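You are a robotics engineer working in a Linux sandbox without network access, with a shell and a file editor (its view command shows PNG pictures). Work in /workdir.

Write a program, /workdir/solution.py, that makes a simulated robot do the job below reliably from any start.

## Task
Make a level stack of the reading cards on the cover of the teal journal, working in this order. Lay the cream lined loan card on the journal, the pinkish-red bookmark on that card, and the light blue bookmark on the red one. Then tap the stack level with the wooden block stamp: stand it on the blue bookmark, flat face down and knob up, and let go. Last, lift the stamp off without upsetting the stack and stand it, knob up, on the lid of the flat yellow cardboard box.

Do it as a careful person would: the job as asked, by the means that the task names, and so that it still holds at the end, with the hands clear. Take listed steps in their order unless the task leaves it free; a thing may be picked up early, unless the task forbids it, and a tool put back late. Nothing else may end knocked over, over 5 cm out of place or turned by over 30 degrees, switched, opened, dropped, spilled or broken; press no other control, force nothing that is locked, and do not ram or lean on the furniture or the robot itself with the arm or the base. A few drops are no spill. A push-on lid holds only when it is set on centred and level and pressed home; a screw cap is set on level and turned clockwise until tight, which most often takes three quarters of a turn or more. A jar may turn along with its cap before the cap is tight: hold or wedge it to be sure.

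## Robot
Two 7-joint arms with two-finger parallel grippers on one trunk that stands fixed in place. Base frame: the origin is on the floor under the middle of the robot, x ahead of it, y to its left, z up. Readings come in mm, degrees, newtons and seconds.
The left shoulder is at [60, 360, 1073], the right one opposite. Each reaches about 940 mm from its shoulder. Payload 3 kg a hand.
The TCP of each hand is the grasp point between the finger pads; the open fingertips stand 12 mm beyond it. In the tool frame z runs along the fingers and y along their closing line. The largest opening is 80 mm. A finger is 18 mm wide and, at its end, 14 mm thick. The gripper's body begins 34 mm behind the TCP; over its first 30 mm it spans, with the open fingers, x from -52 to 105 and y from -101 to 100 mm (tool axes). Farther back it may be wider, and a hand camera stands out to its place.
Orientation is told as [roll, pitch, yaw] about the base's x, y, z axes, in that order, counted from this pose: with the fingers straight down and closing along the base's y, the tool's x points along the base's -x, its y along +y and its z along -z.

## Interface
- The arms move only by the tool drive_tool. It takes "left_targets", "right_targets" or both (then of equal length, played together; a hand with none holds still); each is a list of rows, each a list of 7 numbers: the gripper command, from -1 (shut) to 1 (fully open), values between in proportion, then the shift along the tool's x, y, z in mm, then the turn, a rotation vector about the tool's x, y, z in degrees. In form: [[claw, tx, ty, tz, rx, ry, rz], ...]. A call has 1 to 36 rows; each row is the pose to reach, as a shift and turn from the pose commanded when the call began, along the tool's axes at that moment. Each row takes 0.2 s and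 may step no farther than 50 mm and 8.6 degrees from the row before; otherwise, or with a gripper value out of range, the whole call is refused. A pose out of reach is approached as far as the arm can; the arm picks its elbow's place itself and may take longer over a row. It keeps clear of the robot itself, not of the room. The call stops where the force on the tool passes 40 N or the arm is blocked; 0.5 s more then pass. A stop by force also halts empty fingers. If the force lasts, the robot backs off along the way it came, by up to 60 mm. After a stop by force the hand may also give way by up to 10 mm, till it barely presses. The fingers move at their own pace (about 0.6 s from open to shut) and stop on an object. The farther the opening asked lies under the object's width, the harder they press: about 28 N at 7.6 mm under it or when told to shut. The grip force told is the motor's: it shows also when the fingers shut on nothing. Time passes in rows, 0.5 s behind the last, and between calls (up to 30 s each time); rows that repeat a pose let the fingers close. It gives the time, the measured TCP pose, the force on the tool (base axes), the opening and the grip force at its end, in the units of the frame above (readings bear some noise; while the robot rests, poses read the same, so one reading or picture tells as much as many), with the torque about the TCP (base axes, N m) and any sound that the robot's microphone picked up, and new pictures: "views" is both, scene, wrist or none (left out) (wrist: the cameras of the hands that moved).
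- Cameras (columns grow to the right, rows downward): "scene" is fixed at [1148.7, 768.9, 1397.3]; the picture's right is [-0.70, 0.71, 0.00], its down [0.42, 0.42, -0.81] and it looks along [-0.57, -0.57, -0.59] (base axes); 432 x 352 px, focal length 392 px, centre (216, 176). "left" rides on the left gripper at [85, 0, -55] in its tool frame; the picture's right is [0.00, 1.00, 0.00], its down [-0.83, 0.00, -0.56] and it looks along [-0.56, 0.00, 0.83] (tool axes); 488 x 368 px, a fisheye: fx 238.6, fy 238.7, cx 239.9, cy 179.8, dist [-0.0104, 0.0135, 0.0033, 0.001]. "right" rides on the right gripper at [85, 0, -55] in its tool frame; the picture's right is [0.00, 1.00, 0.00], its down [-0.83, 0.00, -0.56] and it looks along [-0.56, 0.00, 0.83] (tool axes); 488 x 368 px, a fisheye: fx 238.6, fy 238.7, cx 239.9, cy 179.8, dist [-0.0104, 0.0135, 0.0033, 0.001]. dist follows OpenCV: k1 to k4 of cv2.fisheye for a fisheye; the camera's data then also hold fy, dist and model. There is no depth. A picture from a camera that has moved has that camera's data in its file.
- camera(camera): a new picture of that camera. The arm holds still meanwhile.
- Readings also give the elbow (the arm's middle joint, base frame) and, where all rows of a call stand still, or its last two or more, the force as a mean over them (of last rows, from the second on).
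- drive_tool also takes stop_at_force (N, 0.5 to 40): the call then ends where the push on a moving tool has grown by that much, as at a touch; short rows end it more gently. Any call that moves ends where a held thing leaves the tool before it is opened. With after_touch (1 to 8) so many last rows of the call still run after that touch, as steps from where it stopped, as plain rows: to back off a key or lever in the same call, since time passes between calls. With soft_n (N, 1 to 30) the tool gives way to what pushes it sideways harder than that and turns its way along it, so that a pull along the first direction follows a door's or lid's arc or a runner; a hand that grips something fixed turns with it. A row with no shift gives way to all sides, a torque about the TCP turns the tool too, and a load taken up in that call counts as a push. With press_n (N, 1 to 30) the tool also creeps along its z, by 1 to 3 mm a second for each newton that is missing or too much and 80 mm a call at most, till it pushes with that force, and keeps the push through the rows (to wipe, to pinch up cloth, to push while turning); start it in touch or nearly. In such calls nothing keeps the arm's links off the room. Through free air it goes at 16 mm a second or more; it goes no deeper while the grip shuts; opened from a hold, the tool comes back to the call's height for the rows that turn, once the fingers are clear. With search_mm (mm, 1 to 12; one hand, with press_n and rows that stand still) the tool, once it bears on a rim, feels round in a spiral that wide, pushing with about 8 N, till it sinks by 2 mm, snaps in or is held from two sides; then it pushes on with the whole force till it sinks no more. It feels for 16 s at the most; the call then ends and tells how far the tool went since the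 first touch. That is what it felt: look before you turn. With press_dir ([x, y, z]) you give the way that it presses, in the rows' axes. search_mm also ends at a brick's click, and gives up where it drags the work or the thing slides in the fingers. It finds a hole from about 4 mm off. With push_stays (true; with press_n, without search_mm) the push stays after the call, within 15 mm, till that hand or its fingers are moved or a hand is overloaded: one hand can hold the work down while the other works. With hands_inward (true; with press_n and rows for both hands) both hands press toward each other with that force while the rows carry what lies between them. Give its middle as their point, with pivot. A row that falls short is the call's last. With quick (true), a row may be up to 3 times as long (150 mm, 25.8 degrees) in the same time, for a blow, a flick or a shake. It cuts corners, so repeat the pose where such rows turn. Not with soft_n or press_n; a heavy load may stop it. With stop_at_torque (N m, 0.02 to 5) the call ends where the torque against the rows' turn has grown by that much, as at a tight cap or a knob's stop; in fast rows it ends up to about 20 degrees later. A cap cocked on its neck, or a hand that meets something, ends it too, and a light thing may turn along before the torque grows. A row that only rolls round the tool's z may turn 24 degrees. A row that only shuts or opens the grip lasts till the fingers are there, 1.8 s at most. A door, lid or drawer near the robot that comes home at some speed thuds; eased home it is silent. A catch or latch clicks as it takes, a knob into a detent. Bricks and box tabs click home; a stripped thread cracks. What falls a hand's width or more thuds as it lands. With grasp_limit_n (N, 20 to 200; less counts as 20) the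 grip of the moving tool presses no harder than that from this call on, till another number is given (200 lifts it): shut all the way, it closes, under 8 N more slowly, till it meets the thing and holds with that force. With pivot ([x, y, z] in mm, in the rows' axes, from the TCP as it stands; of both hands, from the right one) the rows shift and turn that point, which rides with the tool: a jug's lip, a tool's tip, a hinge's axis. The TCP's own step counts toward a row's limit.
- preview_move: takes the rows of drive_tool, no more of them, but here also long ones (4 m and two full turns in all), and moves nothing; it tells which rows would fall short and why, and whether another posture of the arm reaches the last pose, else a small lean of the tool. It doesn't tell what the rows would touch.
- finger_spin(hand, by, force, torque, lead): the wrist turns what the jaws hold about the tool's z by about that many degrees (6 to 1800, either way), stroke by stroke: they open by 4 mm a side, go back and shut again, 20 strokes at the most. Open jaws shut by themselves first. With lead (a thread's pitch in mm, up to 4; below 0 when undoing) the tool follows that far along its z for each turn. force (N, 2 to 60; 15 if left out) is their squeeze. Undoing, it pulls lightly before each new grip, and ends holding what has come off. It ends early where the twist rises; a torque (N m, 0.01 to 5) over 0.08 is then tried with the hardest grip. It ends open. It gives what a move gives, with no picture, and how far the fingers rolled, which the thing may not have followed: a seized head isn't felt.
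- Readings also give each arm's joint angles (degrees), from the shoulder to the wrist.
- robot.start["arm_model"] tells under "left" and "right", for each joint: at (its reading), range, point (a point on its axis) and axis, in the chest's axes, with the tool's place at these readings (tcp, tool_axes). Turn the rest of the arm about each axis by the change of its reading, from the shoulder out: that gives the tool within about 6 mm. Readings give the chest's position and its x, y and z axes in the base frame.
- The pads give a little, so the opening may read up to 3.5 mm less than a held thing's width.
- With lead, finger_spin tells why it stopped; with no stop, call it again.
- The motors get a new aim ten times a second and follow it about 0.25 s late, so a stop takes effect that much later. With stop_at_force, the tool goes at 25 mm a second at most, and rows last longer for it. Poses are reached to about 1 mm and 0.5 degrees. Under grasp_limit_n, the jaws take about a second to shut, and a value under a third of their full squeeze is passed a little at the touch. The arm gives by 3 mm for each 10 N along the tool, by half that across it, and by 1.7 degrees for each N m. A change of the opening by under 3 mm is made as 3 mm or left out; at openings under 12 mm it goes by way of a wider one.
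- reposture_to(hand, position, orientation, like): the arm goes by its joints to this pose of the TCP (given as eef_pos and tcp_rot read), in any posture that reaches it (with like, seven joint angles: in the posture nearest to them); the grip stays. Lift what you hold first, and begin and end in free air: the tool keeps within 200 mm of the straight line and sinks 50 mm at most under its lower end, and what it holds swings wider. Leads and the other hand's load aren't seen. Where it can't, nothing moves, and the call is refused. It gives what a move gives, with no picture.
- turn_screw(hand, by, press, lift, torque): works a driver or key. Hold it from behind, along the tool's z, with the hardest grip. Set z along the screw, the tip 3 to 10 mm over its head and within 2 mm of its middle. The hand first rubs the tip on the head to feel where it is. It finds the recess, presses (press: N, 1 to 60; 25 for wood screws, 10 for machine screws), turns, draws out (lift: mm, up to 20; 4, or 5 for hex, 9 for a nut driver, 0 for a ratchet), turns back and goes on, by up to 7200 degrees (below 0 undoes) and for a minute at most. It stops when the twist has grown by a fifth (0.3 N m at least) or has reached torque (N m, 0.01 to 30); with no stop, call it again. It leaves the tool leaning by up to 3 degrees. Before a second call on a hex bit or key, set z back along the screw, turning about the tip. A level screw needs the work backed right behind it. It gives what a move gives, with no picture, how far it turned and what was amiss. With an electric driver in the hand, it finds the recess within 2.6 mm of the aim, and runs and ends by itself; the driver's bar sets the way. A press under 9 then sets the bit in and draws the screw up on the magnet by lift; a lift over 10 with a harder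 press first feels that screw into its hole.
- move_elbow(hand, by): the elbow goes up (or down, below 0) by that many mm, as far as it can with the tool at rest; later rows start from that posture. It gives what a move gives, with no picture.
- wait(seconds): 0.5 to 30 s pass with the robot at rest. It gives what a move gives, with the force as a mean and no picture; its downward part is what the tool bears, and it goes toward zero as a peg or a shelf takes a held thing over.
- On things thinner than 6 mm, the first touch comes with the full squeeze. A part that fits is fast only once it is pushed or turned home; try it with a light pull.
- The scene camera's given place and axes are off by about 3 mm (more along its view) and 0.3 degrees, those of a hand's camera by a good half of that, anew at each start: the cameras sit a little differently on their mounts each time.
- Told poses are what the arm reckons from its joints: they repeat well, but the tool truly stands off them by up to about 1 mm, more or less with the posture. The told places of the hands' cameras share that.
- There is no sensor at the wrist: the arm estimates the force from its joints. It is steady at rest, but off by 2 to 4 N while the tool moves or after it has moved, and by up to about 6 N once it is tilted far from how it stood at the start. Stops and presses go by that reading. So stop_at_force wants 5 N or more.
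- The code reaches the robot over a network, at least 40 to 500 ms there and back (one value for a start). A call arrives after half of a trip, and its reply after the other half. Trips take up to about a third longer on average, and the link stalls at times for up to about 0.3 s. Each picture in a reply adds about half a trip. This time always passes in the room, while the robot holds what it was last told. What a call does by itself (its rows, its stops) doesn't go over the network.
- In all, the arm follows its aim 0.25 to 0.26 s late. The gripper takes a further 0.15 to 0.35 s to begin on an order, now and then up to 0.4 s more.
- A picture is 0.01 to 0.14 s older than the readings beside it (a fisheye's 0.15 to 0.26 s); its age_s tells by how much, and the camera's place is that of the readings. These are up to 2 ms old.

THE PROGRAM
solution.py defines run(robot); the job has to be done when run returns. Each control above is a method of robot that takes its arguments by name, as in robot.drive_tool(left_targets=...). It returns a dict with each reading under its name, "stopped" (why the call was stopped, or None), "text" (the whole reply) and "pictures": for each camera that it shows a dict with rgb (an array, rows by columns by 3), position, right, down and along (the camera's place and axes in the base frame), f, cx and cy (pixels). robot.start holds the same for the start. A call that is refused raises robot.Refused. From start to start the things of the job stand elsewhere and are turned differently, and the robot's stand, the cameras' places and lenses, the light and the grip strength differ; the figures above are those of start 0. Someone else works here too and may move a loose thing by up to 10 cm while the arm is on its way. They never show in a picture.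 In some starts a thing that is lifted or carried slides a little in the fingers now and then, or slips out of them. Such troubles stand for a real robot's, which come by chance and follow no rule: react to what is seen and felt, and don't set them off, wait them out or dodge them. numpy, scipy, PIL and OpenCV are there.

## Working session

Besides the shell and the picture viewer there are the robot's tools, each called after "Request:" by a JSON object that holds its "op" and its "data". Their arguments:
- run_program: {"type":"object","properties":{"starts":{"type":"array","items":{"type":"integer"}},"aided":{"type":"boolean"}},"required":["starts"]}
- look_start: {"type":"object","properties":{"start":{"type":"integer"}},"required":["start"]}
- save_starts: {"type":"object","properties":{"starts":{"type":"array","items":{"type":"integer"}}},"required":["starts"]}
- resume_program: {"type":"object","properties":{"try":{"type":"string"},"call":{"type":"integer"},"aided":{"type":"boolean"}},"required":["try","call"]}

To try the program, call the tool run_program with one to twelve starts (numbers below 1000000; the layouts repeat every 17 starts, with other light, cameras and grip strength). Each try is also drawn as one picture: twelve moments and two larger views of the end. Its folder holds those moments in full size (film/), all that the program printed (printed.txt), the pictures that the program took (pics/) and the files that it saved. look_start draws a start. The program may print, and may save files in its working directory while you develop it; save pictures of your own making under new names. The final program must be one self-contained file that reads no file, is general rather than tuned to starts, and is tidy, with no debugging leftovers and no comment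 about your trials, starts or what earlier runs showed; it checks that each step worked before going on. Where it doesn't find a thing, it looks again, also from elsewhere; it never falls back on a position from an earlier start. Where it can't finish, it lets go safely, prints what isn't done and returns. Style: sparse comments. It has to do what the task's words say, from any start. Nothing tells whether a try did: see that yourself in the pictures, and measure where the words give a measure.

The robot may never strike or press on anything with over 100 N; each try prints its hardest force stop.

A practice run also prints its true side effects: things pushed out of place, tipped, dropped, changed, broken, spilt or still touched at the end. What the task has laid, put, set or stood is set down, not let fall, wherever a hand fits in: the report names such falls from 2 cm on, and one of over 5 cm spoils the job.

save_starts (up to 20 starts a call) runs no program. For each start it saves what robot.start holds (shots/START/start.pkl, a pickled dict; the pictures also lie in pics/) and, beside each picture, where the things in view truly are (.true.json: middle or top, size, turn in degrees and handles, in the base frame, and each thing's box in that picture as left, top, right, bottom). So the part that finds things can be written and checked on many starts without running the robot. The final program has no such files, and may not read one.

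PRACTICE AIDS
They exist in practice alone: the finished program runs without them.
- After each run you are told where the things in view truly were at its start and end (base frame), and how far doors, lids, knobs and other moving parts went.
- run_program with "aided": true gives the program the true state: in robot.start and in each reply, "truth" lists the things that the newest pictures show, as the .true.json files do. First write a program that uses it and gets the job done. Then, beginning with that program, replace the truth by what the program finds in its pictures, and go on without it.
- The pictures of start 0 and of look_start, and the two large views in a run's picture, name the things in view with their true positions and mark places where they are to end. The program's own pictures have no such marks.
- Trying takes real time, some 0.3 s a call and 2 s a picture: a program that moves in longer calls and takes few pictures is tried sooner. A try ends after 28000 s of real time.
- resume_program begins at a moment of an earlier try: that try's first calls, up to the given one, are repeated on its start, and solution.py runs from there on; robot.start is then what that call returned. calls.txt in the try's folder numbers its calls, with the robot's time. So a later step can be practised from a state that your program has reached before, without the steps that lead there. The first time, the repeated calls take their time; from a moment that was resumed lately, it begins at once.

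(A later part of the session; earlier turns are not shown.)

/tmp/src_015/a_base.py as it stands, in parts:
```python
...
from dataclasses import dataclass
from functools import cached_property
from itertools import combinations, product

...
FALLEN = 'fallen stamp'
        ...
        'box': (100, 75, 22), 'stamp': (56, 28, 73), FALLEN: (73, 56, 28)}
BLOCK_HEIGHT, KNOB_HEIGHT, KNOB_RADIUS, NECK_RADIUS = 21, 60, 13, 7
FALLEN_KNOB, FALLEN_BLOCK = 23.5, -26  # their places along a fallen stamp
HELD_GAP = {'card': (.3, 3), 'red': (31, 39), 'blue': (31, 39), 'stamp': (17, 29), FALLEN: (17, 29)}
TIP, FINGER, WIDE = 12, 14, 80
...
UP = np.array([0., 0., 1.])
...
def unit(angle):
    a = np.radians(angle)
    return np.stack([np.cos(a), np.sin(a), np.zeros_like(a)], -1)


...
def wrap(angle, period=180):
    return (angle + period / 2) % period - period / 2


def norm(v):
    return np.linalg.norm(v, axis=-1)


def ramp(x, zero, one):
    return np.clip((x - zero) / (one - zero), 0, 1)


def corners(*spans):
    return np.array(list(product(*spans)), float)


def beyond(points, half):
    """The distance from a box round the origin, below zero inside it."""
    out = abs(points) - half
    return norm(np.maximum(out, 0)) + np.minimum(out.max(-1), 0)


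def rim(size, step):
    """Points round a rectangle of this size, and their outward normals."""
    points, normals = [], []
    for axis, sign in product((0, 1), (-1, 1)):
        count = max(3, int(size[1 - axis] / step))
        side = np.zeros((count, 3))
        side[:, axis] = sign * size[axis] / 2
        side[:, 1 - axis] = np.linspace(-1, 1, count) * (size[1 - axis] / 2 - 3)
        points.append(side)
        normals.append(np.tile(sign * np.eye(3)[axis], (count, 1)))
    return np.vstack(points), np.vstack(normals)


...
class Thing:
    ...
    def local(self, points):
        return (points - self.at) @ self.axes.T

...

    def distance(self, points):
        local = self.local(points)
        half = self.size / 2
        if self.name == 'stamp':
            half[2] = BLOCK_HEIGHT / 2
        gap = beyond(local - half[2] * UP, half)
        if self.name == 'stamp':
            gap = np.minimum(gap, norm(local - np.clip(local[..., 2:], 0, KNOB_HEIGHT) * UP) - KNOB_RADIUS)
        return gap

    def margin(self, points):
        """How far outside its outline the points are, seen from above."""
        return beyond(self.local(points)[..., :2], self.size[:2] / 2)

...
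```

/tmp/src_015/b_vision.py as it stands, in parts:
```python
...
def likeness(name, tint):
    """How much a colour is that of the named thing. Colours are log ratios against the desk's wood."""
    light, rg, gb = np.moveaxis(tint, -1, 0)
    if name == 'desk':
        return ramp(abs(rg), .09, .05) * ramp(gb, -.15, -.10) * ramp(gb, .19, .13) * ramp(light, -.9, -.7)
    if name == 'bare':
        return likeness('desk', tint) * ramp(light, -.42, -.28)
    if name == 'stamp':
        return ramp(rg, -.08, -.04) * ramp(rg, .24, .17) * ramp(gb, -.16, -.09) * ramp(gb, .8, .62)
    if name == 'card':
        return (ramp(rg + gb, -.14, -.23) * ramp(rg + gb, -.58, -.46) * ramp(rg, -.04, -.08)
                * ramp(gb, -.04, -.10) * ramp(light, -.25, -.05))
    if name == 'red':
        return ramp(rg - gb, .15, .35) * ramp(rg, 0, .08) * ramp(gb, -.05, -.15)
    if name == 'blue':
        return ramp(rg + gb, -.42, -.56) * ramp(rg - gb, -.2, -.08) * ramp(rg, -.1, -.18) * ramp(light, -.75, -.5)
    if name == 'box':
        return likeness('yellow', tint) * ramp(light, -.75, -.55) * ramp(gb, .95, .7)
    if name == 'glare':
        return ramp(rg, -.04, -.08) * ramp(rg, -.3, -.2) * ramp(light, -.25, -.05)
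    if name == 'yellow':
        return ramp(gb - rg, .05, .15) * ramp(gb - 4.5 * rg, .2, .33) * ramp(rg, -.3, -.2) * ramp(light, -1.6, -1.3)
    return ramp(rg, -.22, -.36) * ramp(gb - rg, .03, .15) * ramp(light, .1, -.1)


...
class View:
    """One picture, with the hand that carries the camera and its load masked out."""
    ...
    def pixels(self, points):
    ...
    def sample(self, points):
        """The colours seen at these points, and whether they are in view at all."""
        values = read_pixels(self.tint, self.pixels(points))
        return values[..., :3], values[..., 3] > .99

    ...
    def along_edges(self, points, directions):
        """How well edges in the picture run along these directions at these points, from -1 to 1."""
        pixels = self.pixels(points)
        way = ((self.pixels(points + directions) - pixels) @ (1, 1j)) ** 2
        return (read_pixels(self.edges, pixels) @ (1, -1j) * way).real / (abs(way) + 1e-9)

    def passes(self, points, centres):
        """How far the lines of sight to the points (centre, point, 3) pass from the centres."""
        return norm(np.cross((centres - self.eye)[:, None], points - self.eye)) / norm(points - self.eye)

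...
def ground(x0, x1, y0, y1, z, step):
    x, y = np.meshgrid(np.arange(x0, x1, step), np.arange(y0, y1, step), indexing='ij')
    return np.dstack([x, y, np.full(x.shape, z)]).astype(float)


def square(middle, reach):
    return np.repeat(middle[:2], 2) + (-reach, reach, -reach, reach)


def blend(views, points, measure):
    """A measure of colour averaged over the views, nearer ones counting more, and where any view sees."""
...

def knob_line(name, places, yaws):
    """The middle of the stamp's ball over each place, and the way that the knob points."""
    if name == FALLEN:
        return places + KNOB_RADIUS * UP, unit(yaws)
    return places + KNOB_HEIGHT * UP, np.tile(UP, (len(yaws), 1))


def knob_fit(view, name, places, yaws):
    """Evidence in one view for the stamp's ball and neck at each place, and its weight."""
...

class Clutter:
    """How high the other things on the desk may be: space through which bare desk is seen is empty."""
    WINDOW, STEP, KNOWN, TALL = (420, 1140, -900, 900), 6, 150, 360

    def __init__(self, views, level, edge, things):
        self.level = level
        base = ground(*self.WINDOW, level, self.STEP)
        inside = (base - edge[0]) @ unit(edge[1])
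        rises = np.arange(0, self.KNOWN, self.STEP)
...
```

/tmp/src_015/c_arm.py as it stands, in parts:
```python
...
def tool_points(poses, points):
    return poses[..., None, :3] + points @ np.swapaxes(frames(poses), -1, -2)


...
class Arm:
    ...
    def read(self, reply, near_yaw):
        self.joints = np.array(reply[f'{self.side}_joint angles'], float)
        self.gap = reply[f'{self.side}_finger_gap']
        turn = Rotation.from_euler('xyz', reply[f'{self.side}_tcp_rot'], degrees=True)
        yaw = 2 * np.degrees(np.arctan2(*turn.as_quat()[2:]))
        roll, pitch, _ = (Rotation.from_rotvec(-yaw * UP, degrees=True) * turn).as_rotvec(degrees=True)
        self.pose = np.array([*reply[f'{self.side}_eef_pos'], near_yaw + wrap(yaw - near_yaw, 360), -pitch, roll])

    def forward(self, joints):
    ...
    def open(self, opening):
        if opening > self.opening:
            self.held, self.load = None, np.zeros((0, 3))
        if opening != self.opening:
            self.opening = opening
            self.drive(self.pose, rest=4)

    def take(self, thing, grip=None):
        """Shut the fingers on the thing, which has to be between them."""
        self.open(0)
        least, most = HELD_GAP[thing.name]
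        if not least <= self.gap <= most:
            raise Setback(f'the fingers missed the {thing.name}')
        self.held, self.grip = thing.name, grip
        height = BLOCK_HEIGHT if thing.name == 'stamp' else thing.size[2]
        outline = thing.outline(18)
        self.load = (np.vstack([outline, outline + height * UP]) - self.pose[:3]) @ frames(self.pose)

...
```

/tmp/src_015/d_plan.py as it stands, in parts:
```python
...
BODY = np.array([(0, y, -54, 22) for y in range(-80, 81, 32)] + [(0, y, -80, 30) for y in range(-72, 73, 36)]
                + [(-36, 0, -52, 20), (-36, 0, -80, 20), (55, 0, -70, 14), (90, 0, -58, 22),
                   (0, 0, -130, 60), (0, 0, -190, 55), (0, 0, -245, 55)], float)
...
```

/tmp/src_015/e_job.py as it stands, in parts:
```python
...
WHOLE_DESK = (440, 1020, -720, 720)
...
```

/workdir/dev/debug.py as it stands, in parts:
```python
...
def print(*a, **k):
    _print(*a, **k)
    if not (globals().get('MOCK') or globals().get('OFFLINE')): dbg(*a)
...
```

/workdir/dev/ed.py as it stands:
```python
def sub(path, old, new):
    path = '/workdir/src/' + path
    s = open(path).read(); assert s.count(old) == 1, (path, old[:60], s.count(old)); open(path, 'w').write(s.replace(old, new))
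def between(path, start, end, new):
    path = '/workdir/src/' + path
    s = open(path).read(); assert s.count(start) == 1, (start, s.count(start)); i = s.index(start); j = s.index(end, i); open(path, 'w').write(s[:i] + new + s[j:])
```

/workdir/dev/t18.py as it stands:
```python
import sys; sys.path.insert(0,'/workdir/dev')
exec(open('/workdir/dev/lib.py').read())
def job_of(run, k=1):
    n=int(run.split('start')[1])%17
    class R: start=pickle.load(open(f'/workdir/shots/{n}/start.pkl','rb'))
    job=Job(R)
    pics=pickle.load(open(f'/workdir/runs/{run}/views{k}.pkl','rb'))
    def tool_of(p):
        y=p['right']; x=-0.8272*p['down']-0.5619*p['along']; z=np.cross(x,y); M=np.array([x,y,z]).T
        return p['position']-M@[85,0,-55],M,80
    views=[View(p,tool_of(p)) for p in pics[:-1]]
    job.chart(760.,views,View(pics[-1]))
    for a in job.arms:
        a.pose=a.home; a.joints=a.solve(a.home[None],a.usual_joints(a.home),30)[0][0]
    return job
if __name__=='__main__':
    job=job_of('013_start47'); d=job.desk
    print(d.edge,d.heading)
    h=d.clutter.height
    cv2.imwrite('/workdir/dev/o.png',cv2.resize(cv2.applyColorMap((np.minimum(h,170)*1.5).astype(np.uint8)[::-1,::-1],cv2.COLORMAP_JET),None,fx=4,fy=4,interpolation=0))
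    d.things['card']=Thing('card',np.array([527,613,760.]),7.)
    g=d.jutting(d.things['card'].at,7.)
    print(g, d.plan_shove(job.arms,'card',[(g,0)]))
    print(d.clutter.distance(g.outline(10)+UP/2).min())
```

View /tmp/o.png

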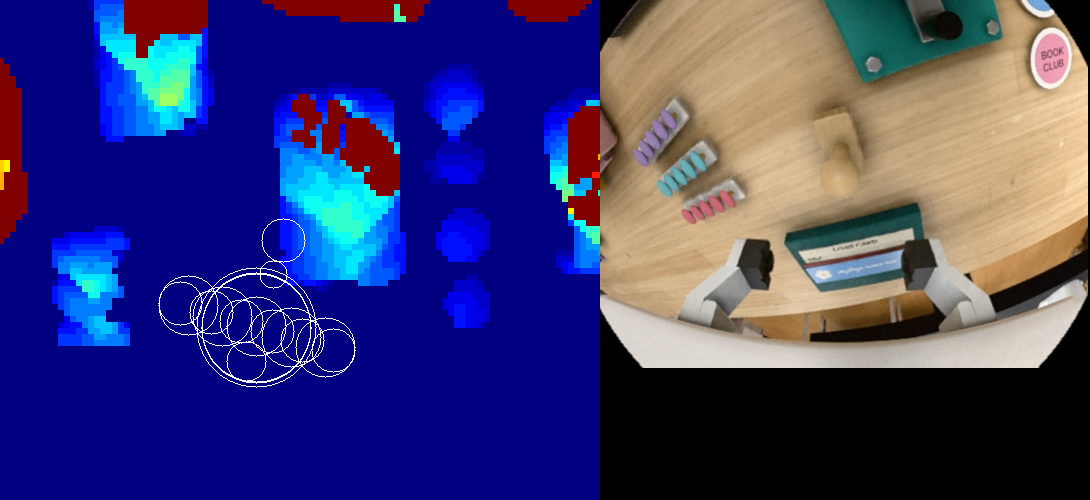

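```bash
cd /workdir && cat > /tmp/c55b.py <<'EOF'
__name__='x'
exec(open('/workdir/dev/t18.py').read())
class R: start=pickle.load(open(f'/workdir/shots/4/start.pkl','rb'))
a=Arm(R,'left'); print(a.low,a.high)
q=np.array([[-7,60,39,66,-36,65,-165.]]); tcp,F,piv,ax=a.forward(q); print(tcp.round(),piv.round(),ax.round(2)[0,4:])
pics=pickle.load(open('/workdir/runs/015_start55/views1.pkl','rb'))
v=View(pics[-1]); print(v.eye)
im=cv2.resize(np.asarray(v.picture['rgb'])[...,::-1],None,fx=2,fy=2,interpolation=cv2.INTER_CUBIC)
pose=np.array([793.8,142.9,869.7,-197,-.5,0])
for p,r in list(zip(tool_points(pose,BODY[:,:3]),BODY[:,3]))[-4:]+[(piv[0,4],68)]:
    c=v.pixels(p)*2; cv2.circle(im,(int(c[0]),int(c[1])),int(2*r*v.picture['f']/norm(p-v.eye)),(0,0,255))
cv2.imwrite('/tmp/o.png',im)
import json
for n in range(17):
    for f in glob.glob(f'/workdir/shots/{n}/pics/*.true.json'):
        T=json.load(open(f)); T=T if isinstance(T,list) else T.get('things',T)
        L=[t for t in T if 'badge press lever' in t['name']]
        if L: print(n,{k:v for k,v in L[0].items() if k!='box'}); break
    if n>2: break
EOF
OMP_NUM_THREADS=1 python3 /tmp/c55b.py
```

```text
[-164.  -99. -164.    6. -164.  -33. -209.] [164.  99. 164. 174. 164. 179. 119.]
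[[791. 137. 872.]] [[[  60.  360. 1073.]
  [  60.  360. 1073.]
  [ 332.  393. 1231.]
  [ 370.  346. 1175.]
  [ 716.  187. 1078.]
  [ 716.  187. 1078.]
  [ 791.  139.  972.]]] [[-0.77  0.48  0.41]
 [ 0.53  0.85 -0.01]
 [-0.    0.02  1.  ]]
[ 798.7  956.9 1531.7]
1 {'name': 'badge press lever', 'centre': [913.0, -4.0, 1064.0], 'handles': [[896.0, -3.0, 1130.0]], 'moves': 'turns', 'axis': [-0.07, -1.0, 0.0], 'pivot': [945.0, -6.0, 946.0], 'now': -0.0, 'shut_open': [0.0, 70.0]}
2 {'name': 'badge press lever', 'centre': [928.0, 45.0, 1064.0], 'handles': [[910.0, 43.0, 1130.0]], 'moves': 'turns', 'axis': [0.08, -1.0, 0.0], 'pivot': [959.0, 47.0, 946.0], 'now': -0.0, 'shut_open': [0.0, 70.0]}
3 {'name': 'badge press lever', 'centre': [914.0, -74.0, 1064.0], 'handles': [[896.0, -72.0, 1130.0]], 'moves': 'turns', 'axis': [-0.1, -1.0, 0.0], 'pivot': [945.0, -77.0, 946.0], 'now': -0.0, 'shut_open': [0.0, 70.0]}
```

View /tmp/o.png

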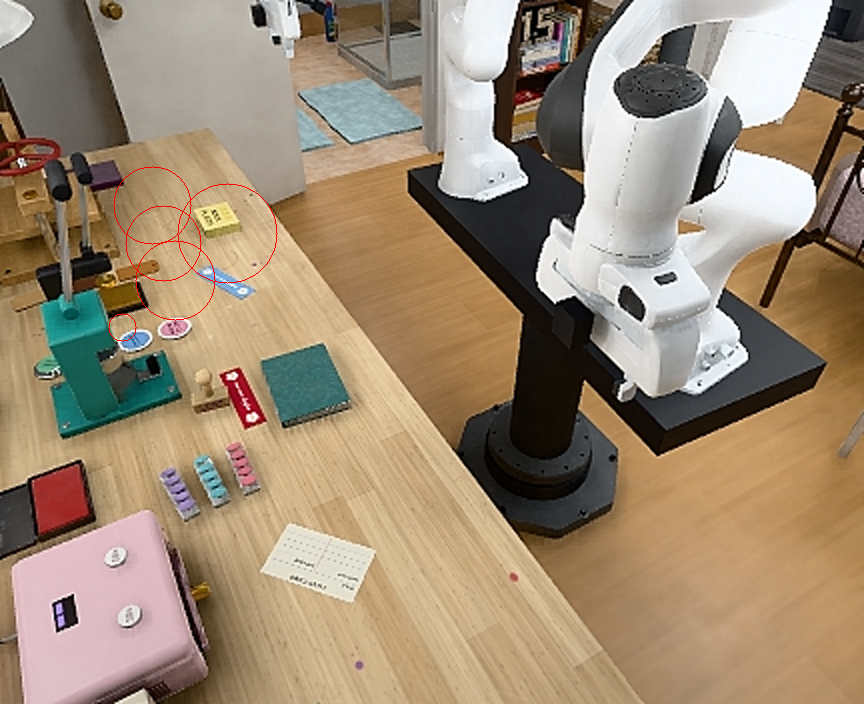

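```bash
cd /workdir && cat > /tmp/c55c.py <<'EOF'
__name__='x'
exec(open('/workdir/dev/t18.py').read())
ims=[]
for n in (4,0,2,5,9,12):
    S=pickle.load(open(f'/workdir/shots/{n}/start.pkl','rb'))
    class R: start=S
    a=Arm(R,'left'); v=View(S['pictures']['scene'])
    c0=v.pixels(a.pose[:3]+100*UP); k=440/(380*v.picture['f']/norm(a.pose[:3]+100*UP-v.eye))
    M=np.array([[k,0,220-k*c0[0]],[0,k,220-k*c0[1]]])
    im=cv2.warpAffine(np.asarray(v.picture['rgb'])[...,::-1],M,(440,440),flags=cv2.INTER_CUBIC)
    for p,r in list(zip(tool_points(a.pose,BODY[:,:3]),BODY[:,3]))[-7:]:
        c=M@[*v.pixels(p),1]; cv2.circle(im,(int(c[0]),int(c[1])),int(k*r*v.picture['f']/norm(p-v.eye)),(0,0,255))
    ims.append(im); print(n,v.eye.round(),a.pose.round())
cv2.imwrite('/tmp/o.png',np.vstack([np.hstack(ims[:3]),np.hstack(ims[3:])]))
EOF
OMP_NUM_THREADS=1 python3 /tmp/c55c.py
```

```text
4 [1176.  196. 1754.] [523. 271. 984.  -0.  -0.   0.]
0 [1149.  769. 1397.] [ 501.  247. 1049.    0.   -0.    0.]
2 [ 561.  450. 1690.] [ 479.   77. 1052.    0.   -0.    0.]
5 [ 944.  476. 1705.] [ 616.  279. 1043.    0.   -0.   -0.]
9 [1136.  180. 1731.] [ 523.  154. 1070.    0.   -0.    0.]
12 [ 864.  730. 1535.] [546. 302. 995.   0.  -0.   0.]
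```

View /tmp/o.png

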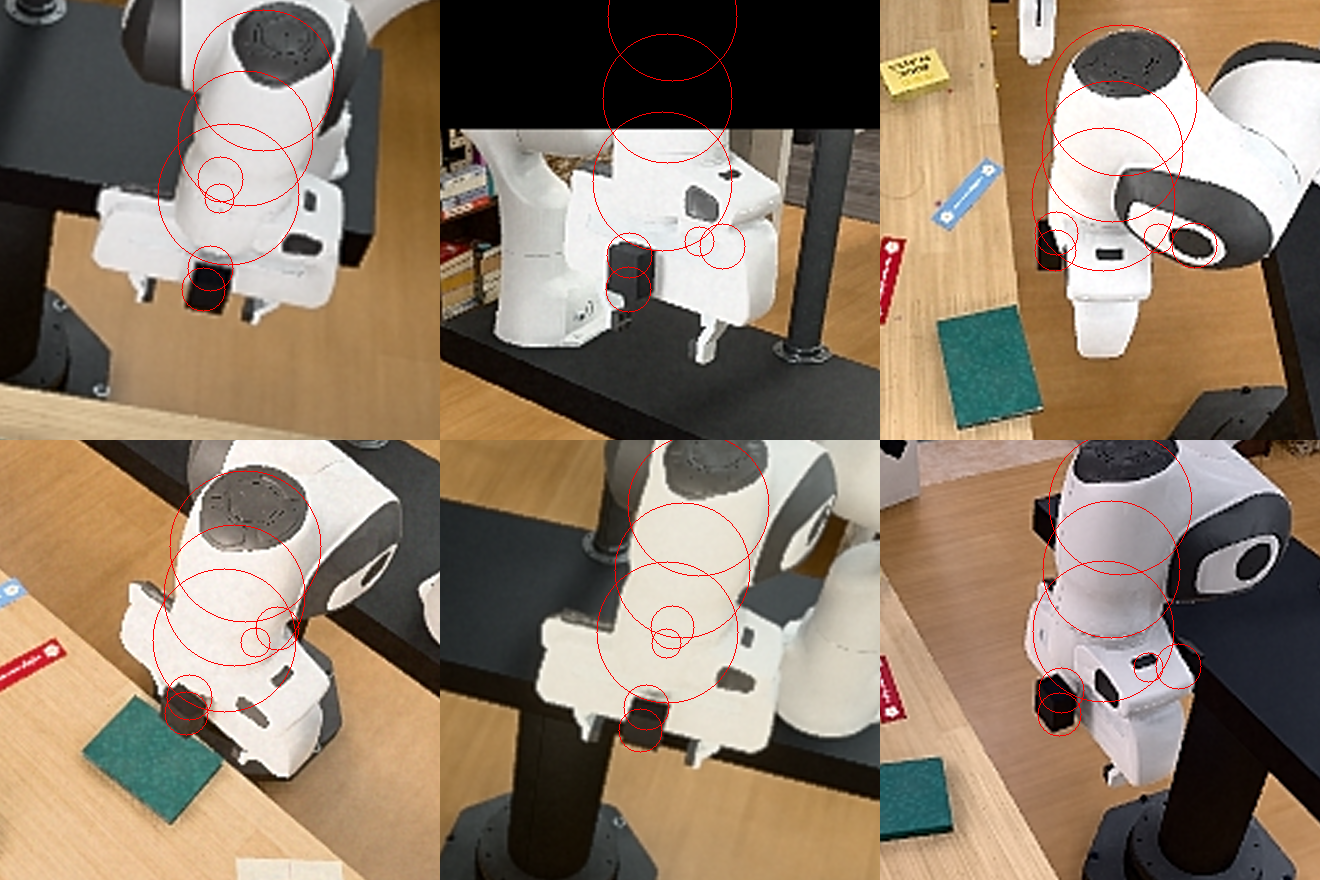

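```bash
cd /workdir && cat dev/lib.py && python3 - <<'EOF'
import sys; sys.path.insert(0,'dev')
from ed import *
sub('a_base.py',"FALLEN_KNOB, FALLEN_BLOCK = 23.5, -26  # their places along a fallen stamp\n","FALLEN_KNOB = 23.5  # from the middle of a fallen stamp to its ball\n")
between('a_base.py','    def distance(self, points):','    def margin(','''    def distance(self, points):
        if self.name == 'stamp':
            return beyond_stamp(self.local(points))
        return beyond(self.local(points) - self.size * UP / 2, self.size / 2)

''')
sub('a_base.py','''def rim(size, step):''','''def beyond_stamp(points):
    return np.minimum(beyond(points - BLOCK * UP / 2, BLOCK / 2),
                      norm(points - np.clip(points[..., 2:], BLOCK[2], KNOB_HEIGHT) * UP) - KNOB_RADIUS)


def stamp_axes(angles):
    """The ways of the stamp's long side, short side and knob, given its yaw, tilt and roll."""
    return np.swapaxes(Rotation.from_euler('ZYZ', angles, degrees=True).as_matrix(), -1, -2)


def rim(size, step):''')
sub('a_base.py','BLOCK_HEIGHT, KNOB_HEIGHT, KNOB_RADIUS, NECK_RADIUS = 21, 60, 13, 7\n','BLOCK, KNOB_HEIGHT, KNOB_RADIUS, NECK_RADIUS = np.array([56., 28, 21]), 60, 13, 7\n')
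sub('a_base.py',"FALLEN: (17, 29)}","FALLEN: (8, 32)}")
sub('a_base.py',"from functools import cached_property\n","from functools import cached_property, partial\n")
open('src/a_base.py','a').write('''

class FallenStamp(Thing):
    """The stamp off its base: `at` is level with its lowest point, `yaw` the way that its knob leans."""

    def __init__(self, ball, yaw, tilt, roll):
        self.ball, self.tilt, self.own_axes = ball, abs(tilt), stamp_axes((yaw, tilt, roll))
        block = (corners((-.5, .5), (-.5, .5), (0, 1)) * BLOCK - KNOB_HEIGHT * UP) @ self.own_axes
        yaw += 180 * (tilt < 0)
        super().__init__(FALLEN, ball - FALLEN_KNOB * unit(yaw) + min(-KNOB_RADIUS, block[:, 2].min()) * UP, yaw)

    def stem(self, depth):
        """The point on its middle line this far from the ball, in its level axes."""
        return self.local(self.ball - depth * self.own_axes[2])

    def distance(self, points):
        return beyond_stamp((points - self.ball) @ self.own_axes.T + KNOB_HEIGHT * UP)
''')
sub('c_arm.py','BLOCK_HEIGHT if','BLOCK[2] if')
sub('b_vision.py',"""    if name == 'card':
        return (ramp(""","""    if name == 'rubber':
        return ramp(rg, .25, .5)
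    if name == 'card':
        return (ramp(""")
between('b_vision.py','def knob_line(','class Clutter:','''def knob_fit(view, ball, axes, with_neck=True):
    """Evidence in one view for the stamp's ball and neck in each pose, and its weight."""
    axis, ray = axes[:, None, 2], (ball - view.eye)[:, None] / norm(ball - view.eye)[:, None, None]
    across = np.cross(axis, ray)
    across /= norm(across)[..., None] + 1e-9
    angles = np.radians(np.linspace(-140, 140, 17))[:, None]
    outward = np.sin(angles) * across + np.cos(angles) * np.cross(ray, across)
    agreement = view.along_edges(ball[:, None] + KNOB_RADIUS * outward, np.cross(ray, outward))
    used, inner = np.ones(agreement.shape), ball[:, None] + .7 * KNOB_RADIUS * outward[:, ::2]
    if with_neck:
        sides, depths = corners((-NECK_RADIUS, NECK_RADIUS), (33, 27, 21, 15)).T[..., None]
        stem = ball[:, None] - depths * axis
        neck = stem + sides * across
        agreement = np.hstack([agreement, view.along_edges(neck, axis)])
        used, inner = np.hstack([used, view.passes(neck, ball) > KNOB_RADIUS]), np.hstack([inner, stem[:, :3]])
    tint, seen = view.sample(inner)
    fit = np.average(agreement, 1, used) - .5 * (1 - likeness('stamp', tint).mean(1))
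    return fit, seen.all(1) * view.weight(ball)


def block_fit(view, ball, axes):
    """The same for the edges and faces of the stamp's block."""
    edges = np.array([((BLOCK - UP) / 2 * (one + other + share * np.cross(one, other)) + (11 - KNOB_HEIGHT) * UP, one, other)
                      for one, other in combinations(np.vstack([np.eye(3), -np.eye(3)]), 2)
                      for share in np.linspace(-.85, .85, int(abs(np.cross(one, other)) @ BLOCK / 6))])
    points, normals = ball[:, None] + edges[:, 0] @ axes, edges[:, 1:] @ axes[:, None]
    facing = ((view.eye - points)[:, :, None] * normals).sum(3) > .25 * norm(view.eye - points)[..., None]
    used = facing.any(2)
    for depth, radius in ((0, KNOB_RADIUS), (18, NECK_RADIUS), (29, NECK_RADIUS)):
        used &= view.passes(points, ball - depth * axes[:, 2]) > radius + 1
    agreement = view.along_edges(points, np.cross(normals[:, :, 0], normals[:, :, 1]))
    tint, seen = view.sample(points[:, :, None] - 6 * normals[:, :, ::-1])
    colour = np.where(edges[:, 1:, 2] < 0, likeness('rubber', tint), likeness('stamp', tint))
    fit = (agreement * used).sum(1) / (used.sum(1) + 1) - .5 * (1 - np.average(colour, (1, 2), facing))
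    return fit, (seen.mean((1, 2)) > .6) * view.weight(ball)


def find_stamp(views, balls, fallen):
    """The best fit of the standing or the fallen stamp with its ball near one of these points:
    its score, and the ball's place with the stamp's yaw, tilt and roll."""
    def over_views(fit, tries):
        total, weights = np.zeros((2, len(tries)))
        axes = stamp_axes(tries[:, 3:])
        for view in views:
            near = view.sample(tries[:, :3])[1] & (view.weight(tries[:, :3]) > .3)
            if near.any():
                value, weight = fit(view, tries[near, :3], axes[near])
                total[near] += value * weight
                weights[near] += weight
        return total / (weights + .15)

    def best_of(tries, changes, count, fits=(knob_fit, block_fit)):
        tries = np.unique((tries[:, None] + corners(*changes)).reshape(-1, 6), axis=0)
        scores = np.hstack([np.mean([over_views(fit, part) for fit in fits], 0)
                            for part in np.array_split(tries, 1 + len(tries) // 5000)])
        return tries[np.argsort(-scores)[:count]], scores.max()
    balls = balls[blend(views, balls, lambda tint: likeness('stamp', tint))[0] > .5]
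    if not len(balls):
        return 0, None
    same = [(0,)]
    tries = best_of(np.pad(balls, ((0, 0), (0, 3))), same * 6, 600 if fallen else 200,
                    [partial(knob_fit, with_neck=not fallen)])[0]
    if fallen:
        tries = best_of(tries, same * 3 + [range(0, 360, 15), range(15, 121, 15)] + same, 1000, [knob_fit])[0]
    tries = best_of(tries, same * 5 + [range(0, 180, 15 if fallen else 10)], 12)[0]
    for step, count in ((2, 12),) * fallen + ((2, 6), (1, 3), (1, 1), (.5, 1)):
        tries, score = best_of(tries, [{-size * step, 0, size * step} for size in
                                       ((1, 1, 1, 2, 2, 2) if fallen else (1, 1, 0, 0, 0, 2))], count)
    dbg('fallen stamp' if fallen else 'stamp', round(score, 2), tries[0].round(1))  #DBG
    return score, tries[0]


''')
EOF
cat > dev/t20.py <<'EOF'
__name__='x'
exec(open('/workdir/dev/lib.py').read())
import re,time
def tool_of(p,gap=80):
    y=p['right']; x=-0.8272*p['down']-0.5619*p['along']; z=np.cross(x,y); M=np.array([x,y,z]).T
    return p['position']-M@[85,0,-55],M,gap
def survey(run,k): return [View(p,tool_of(p)) for p in pickle.load(open(f'/workdir/runs/{run}/views{k}.pkl','rb'))[:-1]]
def look(run,n):
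    d=pickle.load(open(f'/workdir/runs/{run}/look{n:03d}.pkl','rb')); return View(d['picture'],tool_of(d['picture'],d['gap']))
dbg=lambda *a:0
def cases(pattern, word):
    for f in sorted(glob.glob(f'/workdir/runs/{pattern}/log.txt')):
        run=f.split('/')[-2]; seen=set()
        for l in open(f):
            m=re.match(r'\[(\d+) \d+s\] '+word+r' (0\.\d+) \[(.*)\]',l)
            if m and float(m[2])>.36 and m[1] not in seen:
                seen.add(m[1]); yield run,int(m[1]),float(m[2]),np.array(m[3].split(),float)
def grid(win,zs,step): return np.vstack([ground(*win,z,step).reshape(-1,3) for z in zs])
def standing(pattern):
    R=[]
    for run,n,s,p in cases(pattern,'stamp'):
        close=os.path.exists(f'/workdir/runs/{run}/look{n:03d}.pkl')
        if not close and n>24: continue
        V=[look(run,n)] if close else survey(run,1)
        t,q=find_stamp(V,grid(square(p,40),[p[2]+60],2 if close else 3),False)
        R.append((close,s,t,norm((q-np.r_[p[:3],0,0,0])[:2]),abs(wrap(q[5]-p[3]))))
        if t<.45 or R[-1][3]>3 or R[-1][4]>8: print(run,n,close,s,round(t,2),p,q.round(1))
    R=np.array(R)
    for c in (0,1): print(c,(R[:,0]==c).sum(),R[R[:,0]==c].mean(0).round(3),R[R[:,0]==c].min(0).round(3))
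import os
if len(sys.argv)>1: exec(sys.argv[1])
EOF
export OMP_NUM_THREADS=1; (python3 dev/t20.py 'standing("013*")' > /tmp/a.txt 2>&1 & python3 dev/t20.py 'standing("015*")' > /tmp/b.txt 2>&1; wait); cat /tmp/a.txt /tmp/b.txt | cut -c1-160
```

```text
import sys,glob,time; sys.path.insert(0,'/workdir/dev')
from data import *
OFFLINE=True
for f in sorted(glob.glob('/workdir/src/*.py'))+['/workdir/dev/debug.py']: exec(compile(open(f).read(),f,'exec'))
from PIL import Image
def survey_sets(pattern='*'):
    """(label, wrist views, scene view, truth)"""
    for n,rs,T in surveys():
        if glob.fnmatch.fnmatch(f'006_start{n}',pattern):
            pics=[r['pictures'][c] for r in rs for c in('left','right')]
            yield f'006_start{n}',[View(p,tool_of(p)) for p in pics],View(rs[0]['pictures']['scene']),T
    for f in sorted(glob.glob(f'/workdir/runs/{pattern}/views1.pkl')):
        pics=pickle.load(open(f,'rb')); n=int(f.split('start')[1].split('/')[0])
        yield f.split('/')[-2],[View(p,tool_of(p)) for p in pics[:-1]],View(pics[-1]),truth_of(n)
def crops(views,at,half=30,scale=3):
    out=[]
    for v in views:
        u=v.pixels(np.array(at,float)); im=cv2.getRectSubPix(np.asarray(v.picture['rgb']),(2*half,2*half),(float(np.clip(u[0],0,487)),float(np.clip(u[1],0,367))))
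        if v.sample(np.array([at],float))[1][0]: out.append(cv2.resize(im,None,fx=scale,fy=scale,interpolation=cv2.INTER_CUBIC))
    return out
def look(run,k,mask=True):
    L=pickle.load(open(glob.glob(f'/workdir/runs/{run}/look{int(k):03d}.pkl')[0],'rb'))
    return View(L['picture'],(L['pose'][:3],frames(L['pose']),L['gap']),tool_points(L['pose'],L['load']) if L['held'] and mask else None),L
def survey_of(run,k):
    pics=pickle.load(open(glob.glob(f'/workdir/runs/{run}/views{k}.pkl')[0],'rb'))
    return [View(p,tool_of(p)) for p in pics[:-1]],View(pics[-1])
013_start43 19 False 0.48 0.41 [736.5 307.  763.    0. ] [736.5 306.5 823.    0.    0.  177. ]
013_start43 24 False 0.47 0.42 [737.5 307.  760.2   1. ] [737.  307.5 820.2   0.    0.  177. ]
013_start44 19 False 0.45 0.43 [824. 100. 760.  12.] [822.5 100.  820.    0.    0.   13. ]
013_start44 24 False 0.46 0.44 [823.5 100.  759.8  13. ] [822.5 100.  819.8   0.    0.   13. ]
013_start47 19 False 0.43 0.39 [678.   66.5 764.    7. ] [678.   66.5 824.    0.    0.    8. ]
013_start52 19 False 0.44 0.42 [879. 121. 763.  44.] [879.5 121.  823.    0.    0.   47. ]
0 23 [0.    0.521 0.498 0.462 1.522] [0.    0.43  0.394 0.    0.   ]
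1 41 [1.    0.661 0.631 0.33  1.   ] [1.    0.49  0.456 0.    0.   ]
015_start47 21 False 0.43 0.4 [678.   66.5 764.    7. ] [677.5  66.5 824.    0.    0.    8. ]
015_start47 190 True 0.43 0.31 [ 888.5 -158.5  760.2    4. ] [ 886.5 -159.5  820.2    0.     0.     4. ]
015_start47 226 True 0.44 0.37 [ 875.6 -110.7  760.2   10. ] [ 900.6 -107.7  820.2    0.     0.    10. ]
015_start47 235 True 0.46 0.34 [ 888.6 -160.2  760.2    3. ] [ 887.1 -160.2  820.2    0.     0.     7. ]
015_start47 242 True 0.47 0.37 [ 876.1 -110.7  760.2   10. ] [ 875.6 -110.7  820.2    0.     0.    10. ]
015_start47 251 True 0.46 0.35 [ 890.1 -160.2  760.2    4. ] [ 890.1 -160.2  820.2    0.     0.     5. ]
015_start47 258 True 0.47 0.37 [ 876.1 -111.2  760.2    8. ] [ 875.6 -111.2  820.2    0.     0.     9. ]
015_start47 397 True 0.38 0.36 [ 889.8 -162.8  760.2    5. ] [ 887.8 -191.8  820.2    0.     0.     6. ]
015_start58 21 False 0.39 0.39 [803.  90. 762.  43.] [803.   90.5 822.    0.    0.   43. ]
015_start58 188 True 0.44 0.4 [602.8 -96.1 760.9   1. ] [602.8 -96.1 820.9   0.    0.    2. ]
0 12 [0.    0.504 0.48  0.576 1.25 ] [0.    0.39  0.394 0.    0.   ]
1 57 [1.    0.601 0.562 1.375 1.193] [1.    0.38  0.312 0.    0.   ]
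```

```bash
cd /workdir && python3 - <<'EOF'
s=open('dev/t20.py').read()
s=s.replace("import os\n",'''import os
def falses(pattern, fallen):
    for run,n,s,p in cases(pattern,'stamp'):
        if n>22: continue
        V=survey(run,1); t0=time.time()
        g=grid(WHOLE_DESK,760+np.arange(-7,60,5) if fallen else [820],4 if fallen else 3)
        t,q=find_stamp(V,g[norm((g-p[:3])[:,:2])>70],fallen)
        print(run[-2:],'%.2f'%t,q.round().astype(int),'%.0fs'%(time.time()-t0),flush=True)
def fell(items):
    for run,k in items:
        V=survey(run,k); t0=time.time()
        s,p=find_stamp(V,grid(WHOLE_DESK,[820],3),False)
        t,q=find_stamp(V,grid(WHOLE_DESK,760+np.arange(-7,60,5),4),True)
        print(run,k,'standing %.2f'%s,p.round().astype(int),'fallen %.2f'%t,q.round().astype(int),'%.0fs'%(time.time()-t0),flush=True)
def fell_close(pattern):
    for run,n,s,p in cases(pattern,'fallen stamp'):
        if not os.path.exists(f'/workdir/runs/{run}/look{n:03d}.pkl'): continue
        V=[look(run,n)]; t0=time.time()
        a,b=find_stamp(V,grid(square(p,130),[820],2),False)
        t,q=find_stamp(V,grid(square(p,130),760+np.arange(-7,60,5),3),True)
        print(run,n,s,p.round().astype(int),'standing %.2f'%a,'fallen %.2f'%t,q.round().astype(int),'%.0fs'%(time.time()-t0),flush=True)
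''')
open('dev/t20.py','w').write(s)
EOF
ls runs/014*/views*.pkl runs/012_start43/views*.pkl runs/015_start58/views* | tr '\n' ' ' | sed 's/runs\///g; s/.pkl//g'; echo; grep -h 'TRUTH dropped.*stamp' runs/014_start3/log.txt | cut -c1-200
export OMP_NUM_THREADS=1; (python3 dev/t20.py 'fell([("015_start47",2),("015_start47",3),("015_start55",3),("015_start55",4),("015_start58",2),("012_start43",4)]); fell_close("01[45]*")' > /tmp/a.txt 2>&1 & python3 dev/t20.py 'falses("01[35]*",False); falses("015_start5*",True)' > /tmp/b.txt 2>&1; wait); cat /tmp/a.txt; paste - - < /tmp/b.txt
```

```text
012_start43/views1 012_start43/views2 012_start43/views3 012_start43/views4 012_start43/views5 012_start43/views6 012_start43/views7 014_start10/views1 014_start10/views2 014_start10/views3 014_start10/views4 014_start10/views5 014_start10/views6 014_start11/views1 014_start11/views2 014_start11/views3 014_start11/views4 014_start11/views5 014_start12/views1 014_start12/views2 014_start12/views3 014_start12/views4 014_start15/views1 014_start15/views2 014_start15/views3 014_start3/views1 014_start3/views2 014_start3/views3 014_start3/views4 014_start3/views5 014_start3/views6 014_start6/views1 014_start6/views2 014_start6/views3 014_start6/views4 014_start7/views1 014_start7/views2 014_start7/views3 014_start7/views4 014_start8/views1 014_start8/views2 014_start8/views3 014_start8/views4 014_start8/views5 014_start8/views6 015_start58/views1 015_start58/views2 
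[40 78s] TRUTH dropped {'name': 'rubber stamp', 'centre': [871.0, 282.0, 796.0], 'yaw': -151.0, 'tilt': 0, 'foot_top_z': [760.0, 833.0]}
[141 255s] TRUTH dropped {'name': 'rubber stamp', 'centre': [695.0, 214.0, 774.0], 'yaw': 179.0, 'tilt': 92, 'foot_top_z': [759.0, 789.0]}
[197 372s] TRUTH dropped {'name': 'rubber stamp', 'centre': [608.0, 207.0, 796.0], 'yaw': -5.0, 'tilt': 0, 'foot_top_z': [760.0, 833.0]}
015_start47 2 standing 0.37 [ 897 -160  820    0    0    6] fallen 0.53 [484  28 758 189 115  85] 32s
015_start47 3 standing 0.34 [ 897 -164  820    0    0    5] fallen 0.52 [484  28 758 190 118  90] 28s
015_start55 3 standing 0.36 [ 881 -221  820    0    0    0] fallen 0.36 [ 912 -221  797   -2   30    3] 40s
015_start55 4 standing 0.27 [1020 -367  820    0    0    4] fallen 0.41 [ 927 -166  786   16   14  171] 38s
015_start58 2 standing 0.29 [ 895 -156  820    0    0    4] fallen 0.35 [ 893 -360  778  110   79  135] 29s
012_start43 4 standing 0.44 [724 216 820   0   0 155] fallen 0.39 [ 924 -316  800  348   34   14] 22s
014_start10 183 0.6 [622   1 760 122] standing 0.39 fallen 0.73 [624   0 774 120  92  91] 4s
014_start11 162 0.56 [671  99 760 167] standing 0.40 fallen 0.73 [672  99 770 167  95  90] 5s
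014_start12 145 0.6 [714 238 760 224] standing 0.36 fallen 0.77 [714 239 770 223  96  90] 5s
014_start3 170 0.63 [696 240 760  89] standing 0.37 fallen 0.79 [697 238 771  88  95  93] 5s
014_start6 156 0.7 [634 248 760  74] standing 0.38 fallen 0.78 [634 246 772  73  93  91] 6s
014_start7 135 0.57 [738 244 760 136] standing 0.28 fallen 0.62 [735 245 766  35  19 109] 5s
014_start7 148 0.54 [769 173 760 136] standing 0.34 fallen 0.61 [766 174 766  36  17 109] 5s
014_start7 150 0.68 [769 173 760 135] standing 0.42 fallen 0.73 [770 172 775 136  91  90] 5s
015_start58 173 0.56 [ 594 -105  761  146] standing 0.38 fallen 0.72 [ 596 -106  774  154   30    4] 5s
39 0.29 [ 996 -378  820    0    0  175] 4s	41 0.26 [555 716 820   0   0  84] 3s
43 0.37 [ 903 -316  820    0    0  171] 4s	44 0.25 [519 694 820   0   0  95] 4s
45 0.28 [ 536 -714  820    0    0   92] 4s	46 0.24 [595 651 820   0   0  88] 4s
47 0.25 [1022 -306  820    0    0    7] 6s	48 0.27 [ 544 -702  820    0    0   94] 6s
49 0.25 [498 720 820   0   0  97] 5s	50 0.29 [ 904 -374  820    0    0   -6] 4s
51 0.28 [ 937 -122  820    0    0   12] 4s	52 0.28 [548 650 820   0   0  86] 3s
45 0.27 [ 980 -320  820    0    0   -4] 4s	47 0.25 [1020 -306  820    0    0    5] 3s
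53 0.31 [438 624 820   0   0   7] 4s	54 0.26 [ 916 -380  820    0    0   -3] 4s
55 0.28 [1020 -366  820    0    0    4] 5s	56 0.26 [1022 -386  820    0    0    3] 4s
57 0.21 [1021 -401  820    0    0   17] 4s	58 0.26 [ 904 -316  820    0    0   -1] 3s
62 0.25 [ 990 -314  820    0    0    1] 4s	64 0.25 [1018 -302  820    0    0   14] 4s
65 0.24 [1008 -403  820    0    0  164] 4s	67 0.23 [ 928 -375  820    0    0  172] 4s
53 0.39 [ 936 -172  798  123   10   61] 29s	54 0.39 [ 984 -534  820  174   56   99] 31s
55 0.41 [ 928 -167  786   14   12  172] 22s	56 0.36 [ 933 -376  810  185  112   10] 23s
57 0.39 [1002  168  767   -4   31  169] 21s	58 0.39 [ 942 -152  786   54    6  125] 22s
```

```bash
cd /workdir && cat > /tmp/r.py <<'EOF'
def ov(V,fit,tries):
    total, weights = np.zeros((2, len(tries))); axes = stamp_axes(tries[:, 3:])
    for view in V:
        near = view.sample(tries[:, :3])[1] & (view.weight(tries[:, :3]) > .3)
        if near.any():
            value, weight = fit(view, tries[near, :3], axes[near]); total[near] += value * weight; weights[near] += weight
    return total / (weights + .15)
for run,k,p in [("015_start55",3,(703,-342,773)),("015_start55",4,(703,-342,773)),("015_start55",5,(703,-342,773)),("015_start58",2,(595,-105,773)),("012_start43",5,None),("012_start43",6,None)]:
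    V=survey(run,k)
    if p is None: p=find_stamp(V,grid((560,800,-380,-150),[773],3),True)[1][:3]
    p=np.array(p,float)
    t,q=find_stamp(V,grid(square(p,12),[773],3),True)
    g=np.pad(grid((440,860,-720,720),[773],3),((0,0),(0,3)))
    s=ov(V,partial(knob_fit,with_neck=False),g); best=s[norm(g[:,:2]-q[:2])<4].max()
    g[:,3:]=q[3:]; s2=ov(V,knob_fit,g); b2=s2[norm(g[:,:2]-q[:2])<4].max()
    print(run,k,round(t,2),q.round(),'knob',ov(V,knob_fit,q[None]).round(2),'block',ov(V,block_fit,q[None]).round(2),'ball',best.round(2),(s>best).sum(),'neck',b2.round(2),(s2>b2).sum())
EOF
OMP_NUM_THREADS=1 python3 dev/t20.py 'exec(open("/tmp/r.py").read())'
```

```text
015_start55 3 0.41 [ 706. -340.  769.  295.  111.    0.] knob [0.31] block [0.5] ball 0.18 32 neck 0.29 6
015_start55 4 0.38 [ 704. -339.  770.  295.  111.   -2.] knob [0.23] block [0.52] ball 0.22 10 neck 0.23 251
015_start55 5 0.38 [ 706. -338.  770.  297.  111.    2.] knob [0.24] block [0.53] ball 0.2 9 neck 0.24 142
015_start58 2 0.35 [ 592. -105.  774.  144.   89.   90.] knob [0.37] block [0.34] ball 0.15 50 neck 0.36 0
012_start43 5 0.42 [ 754. -266.  772.  336.   92.   91.] knob [0.34] block [0.51] ball 0.27 2 neck 0.32 0
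012_start43 6 0.38 [ 755. -266.  774.  337.   90.   92.] knob [0.24] block [0.51] ball 0.13 495 neck 0.23 3
```

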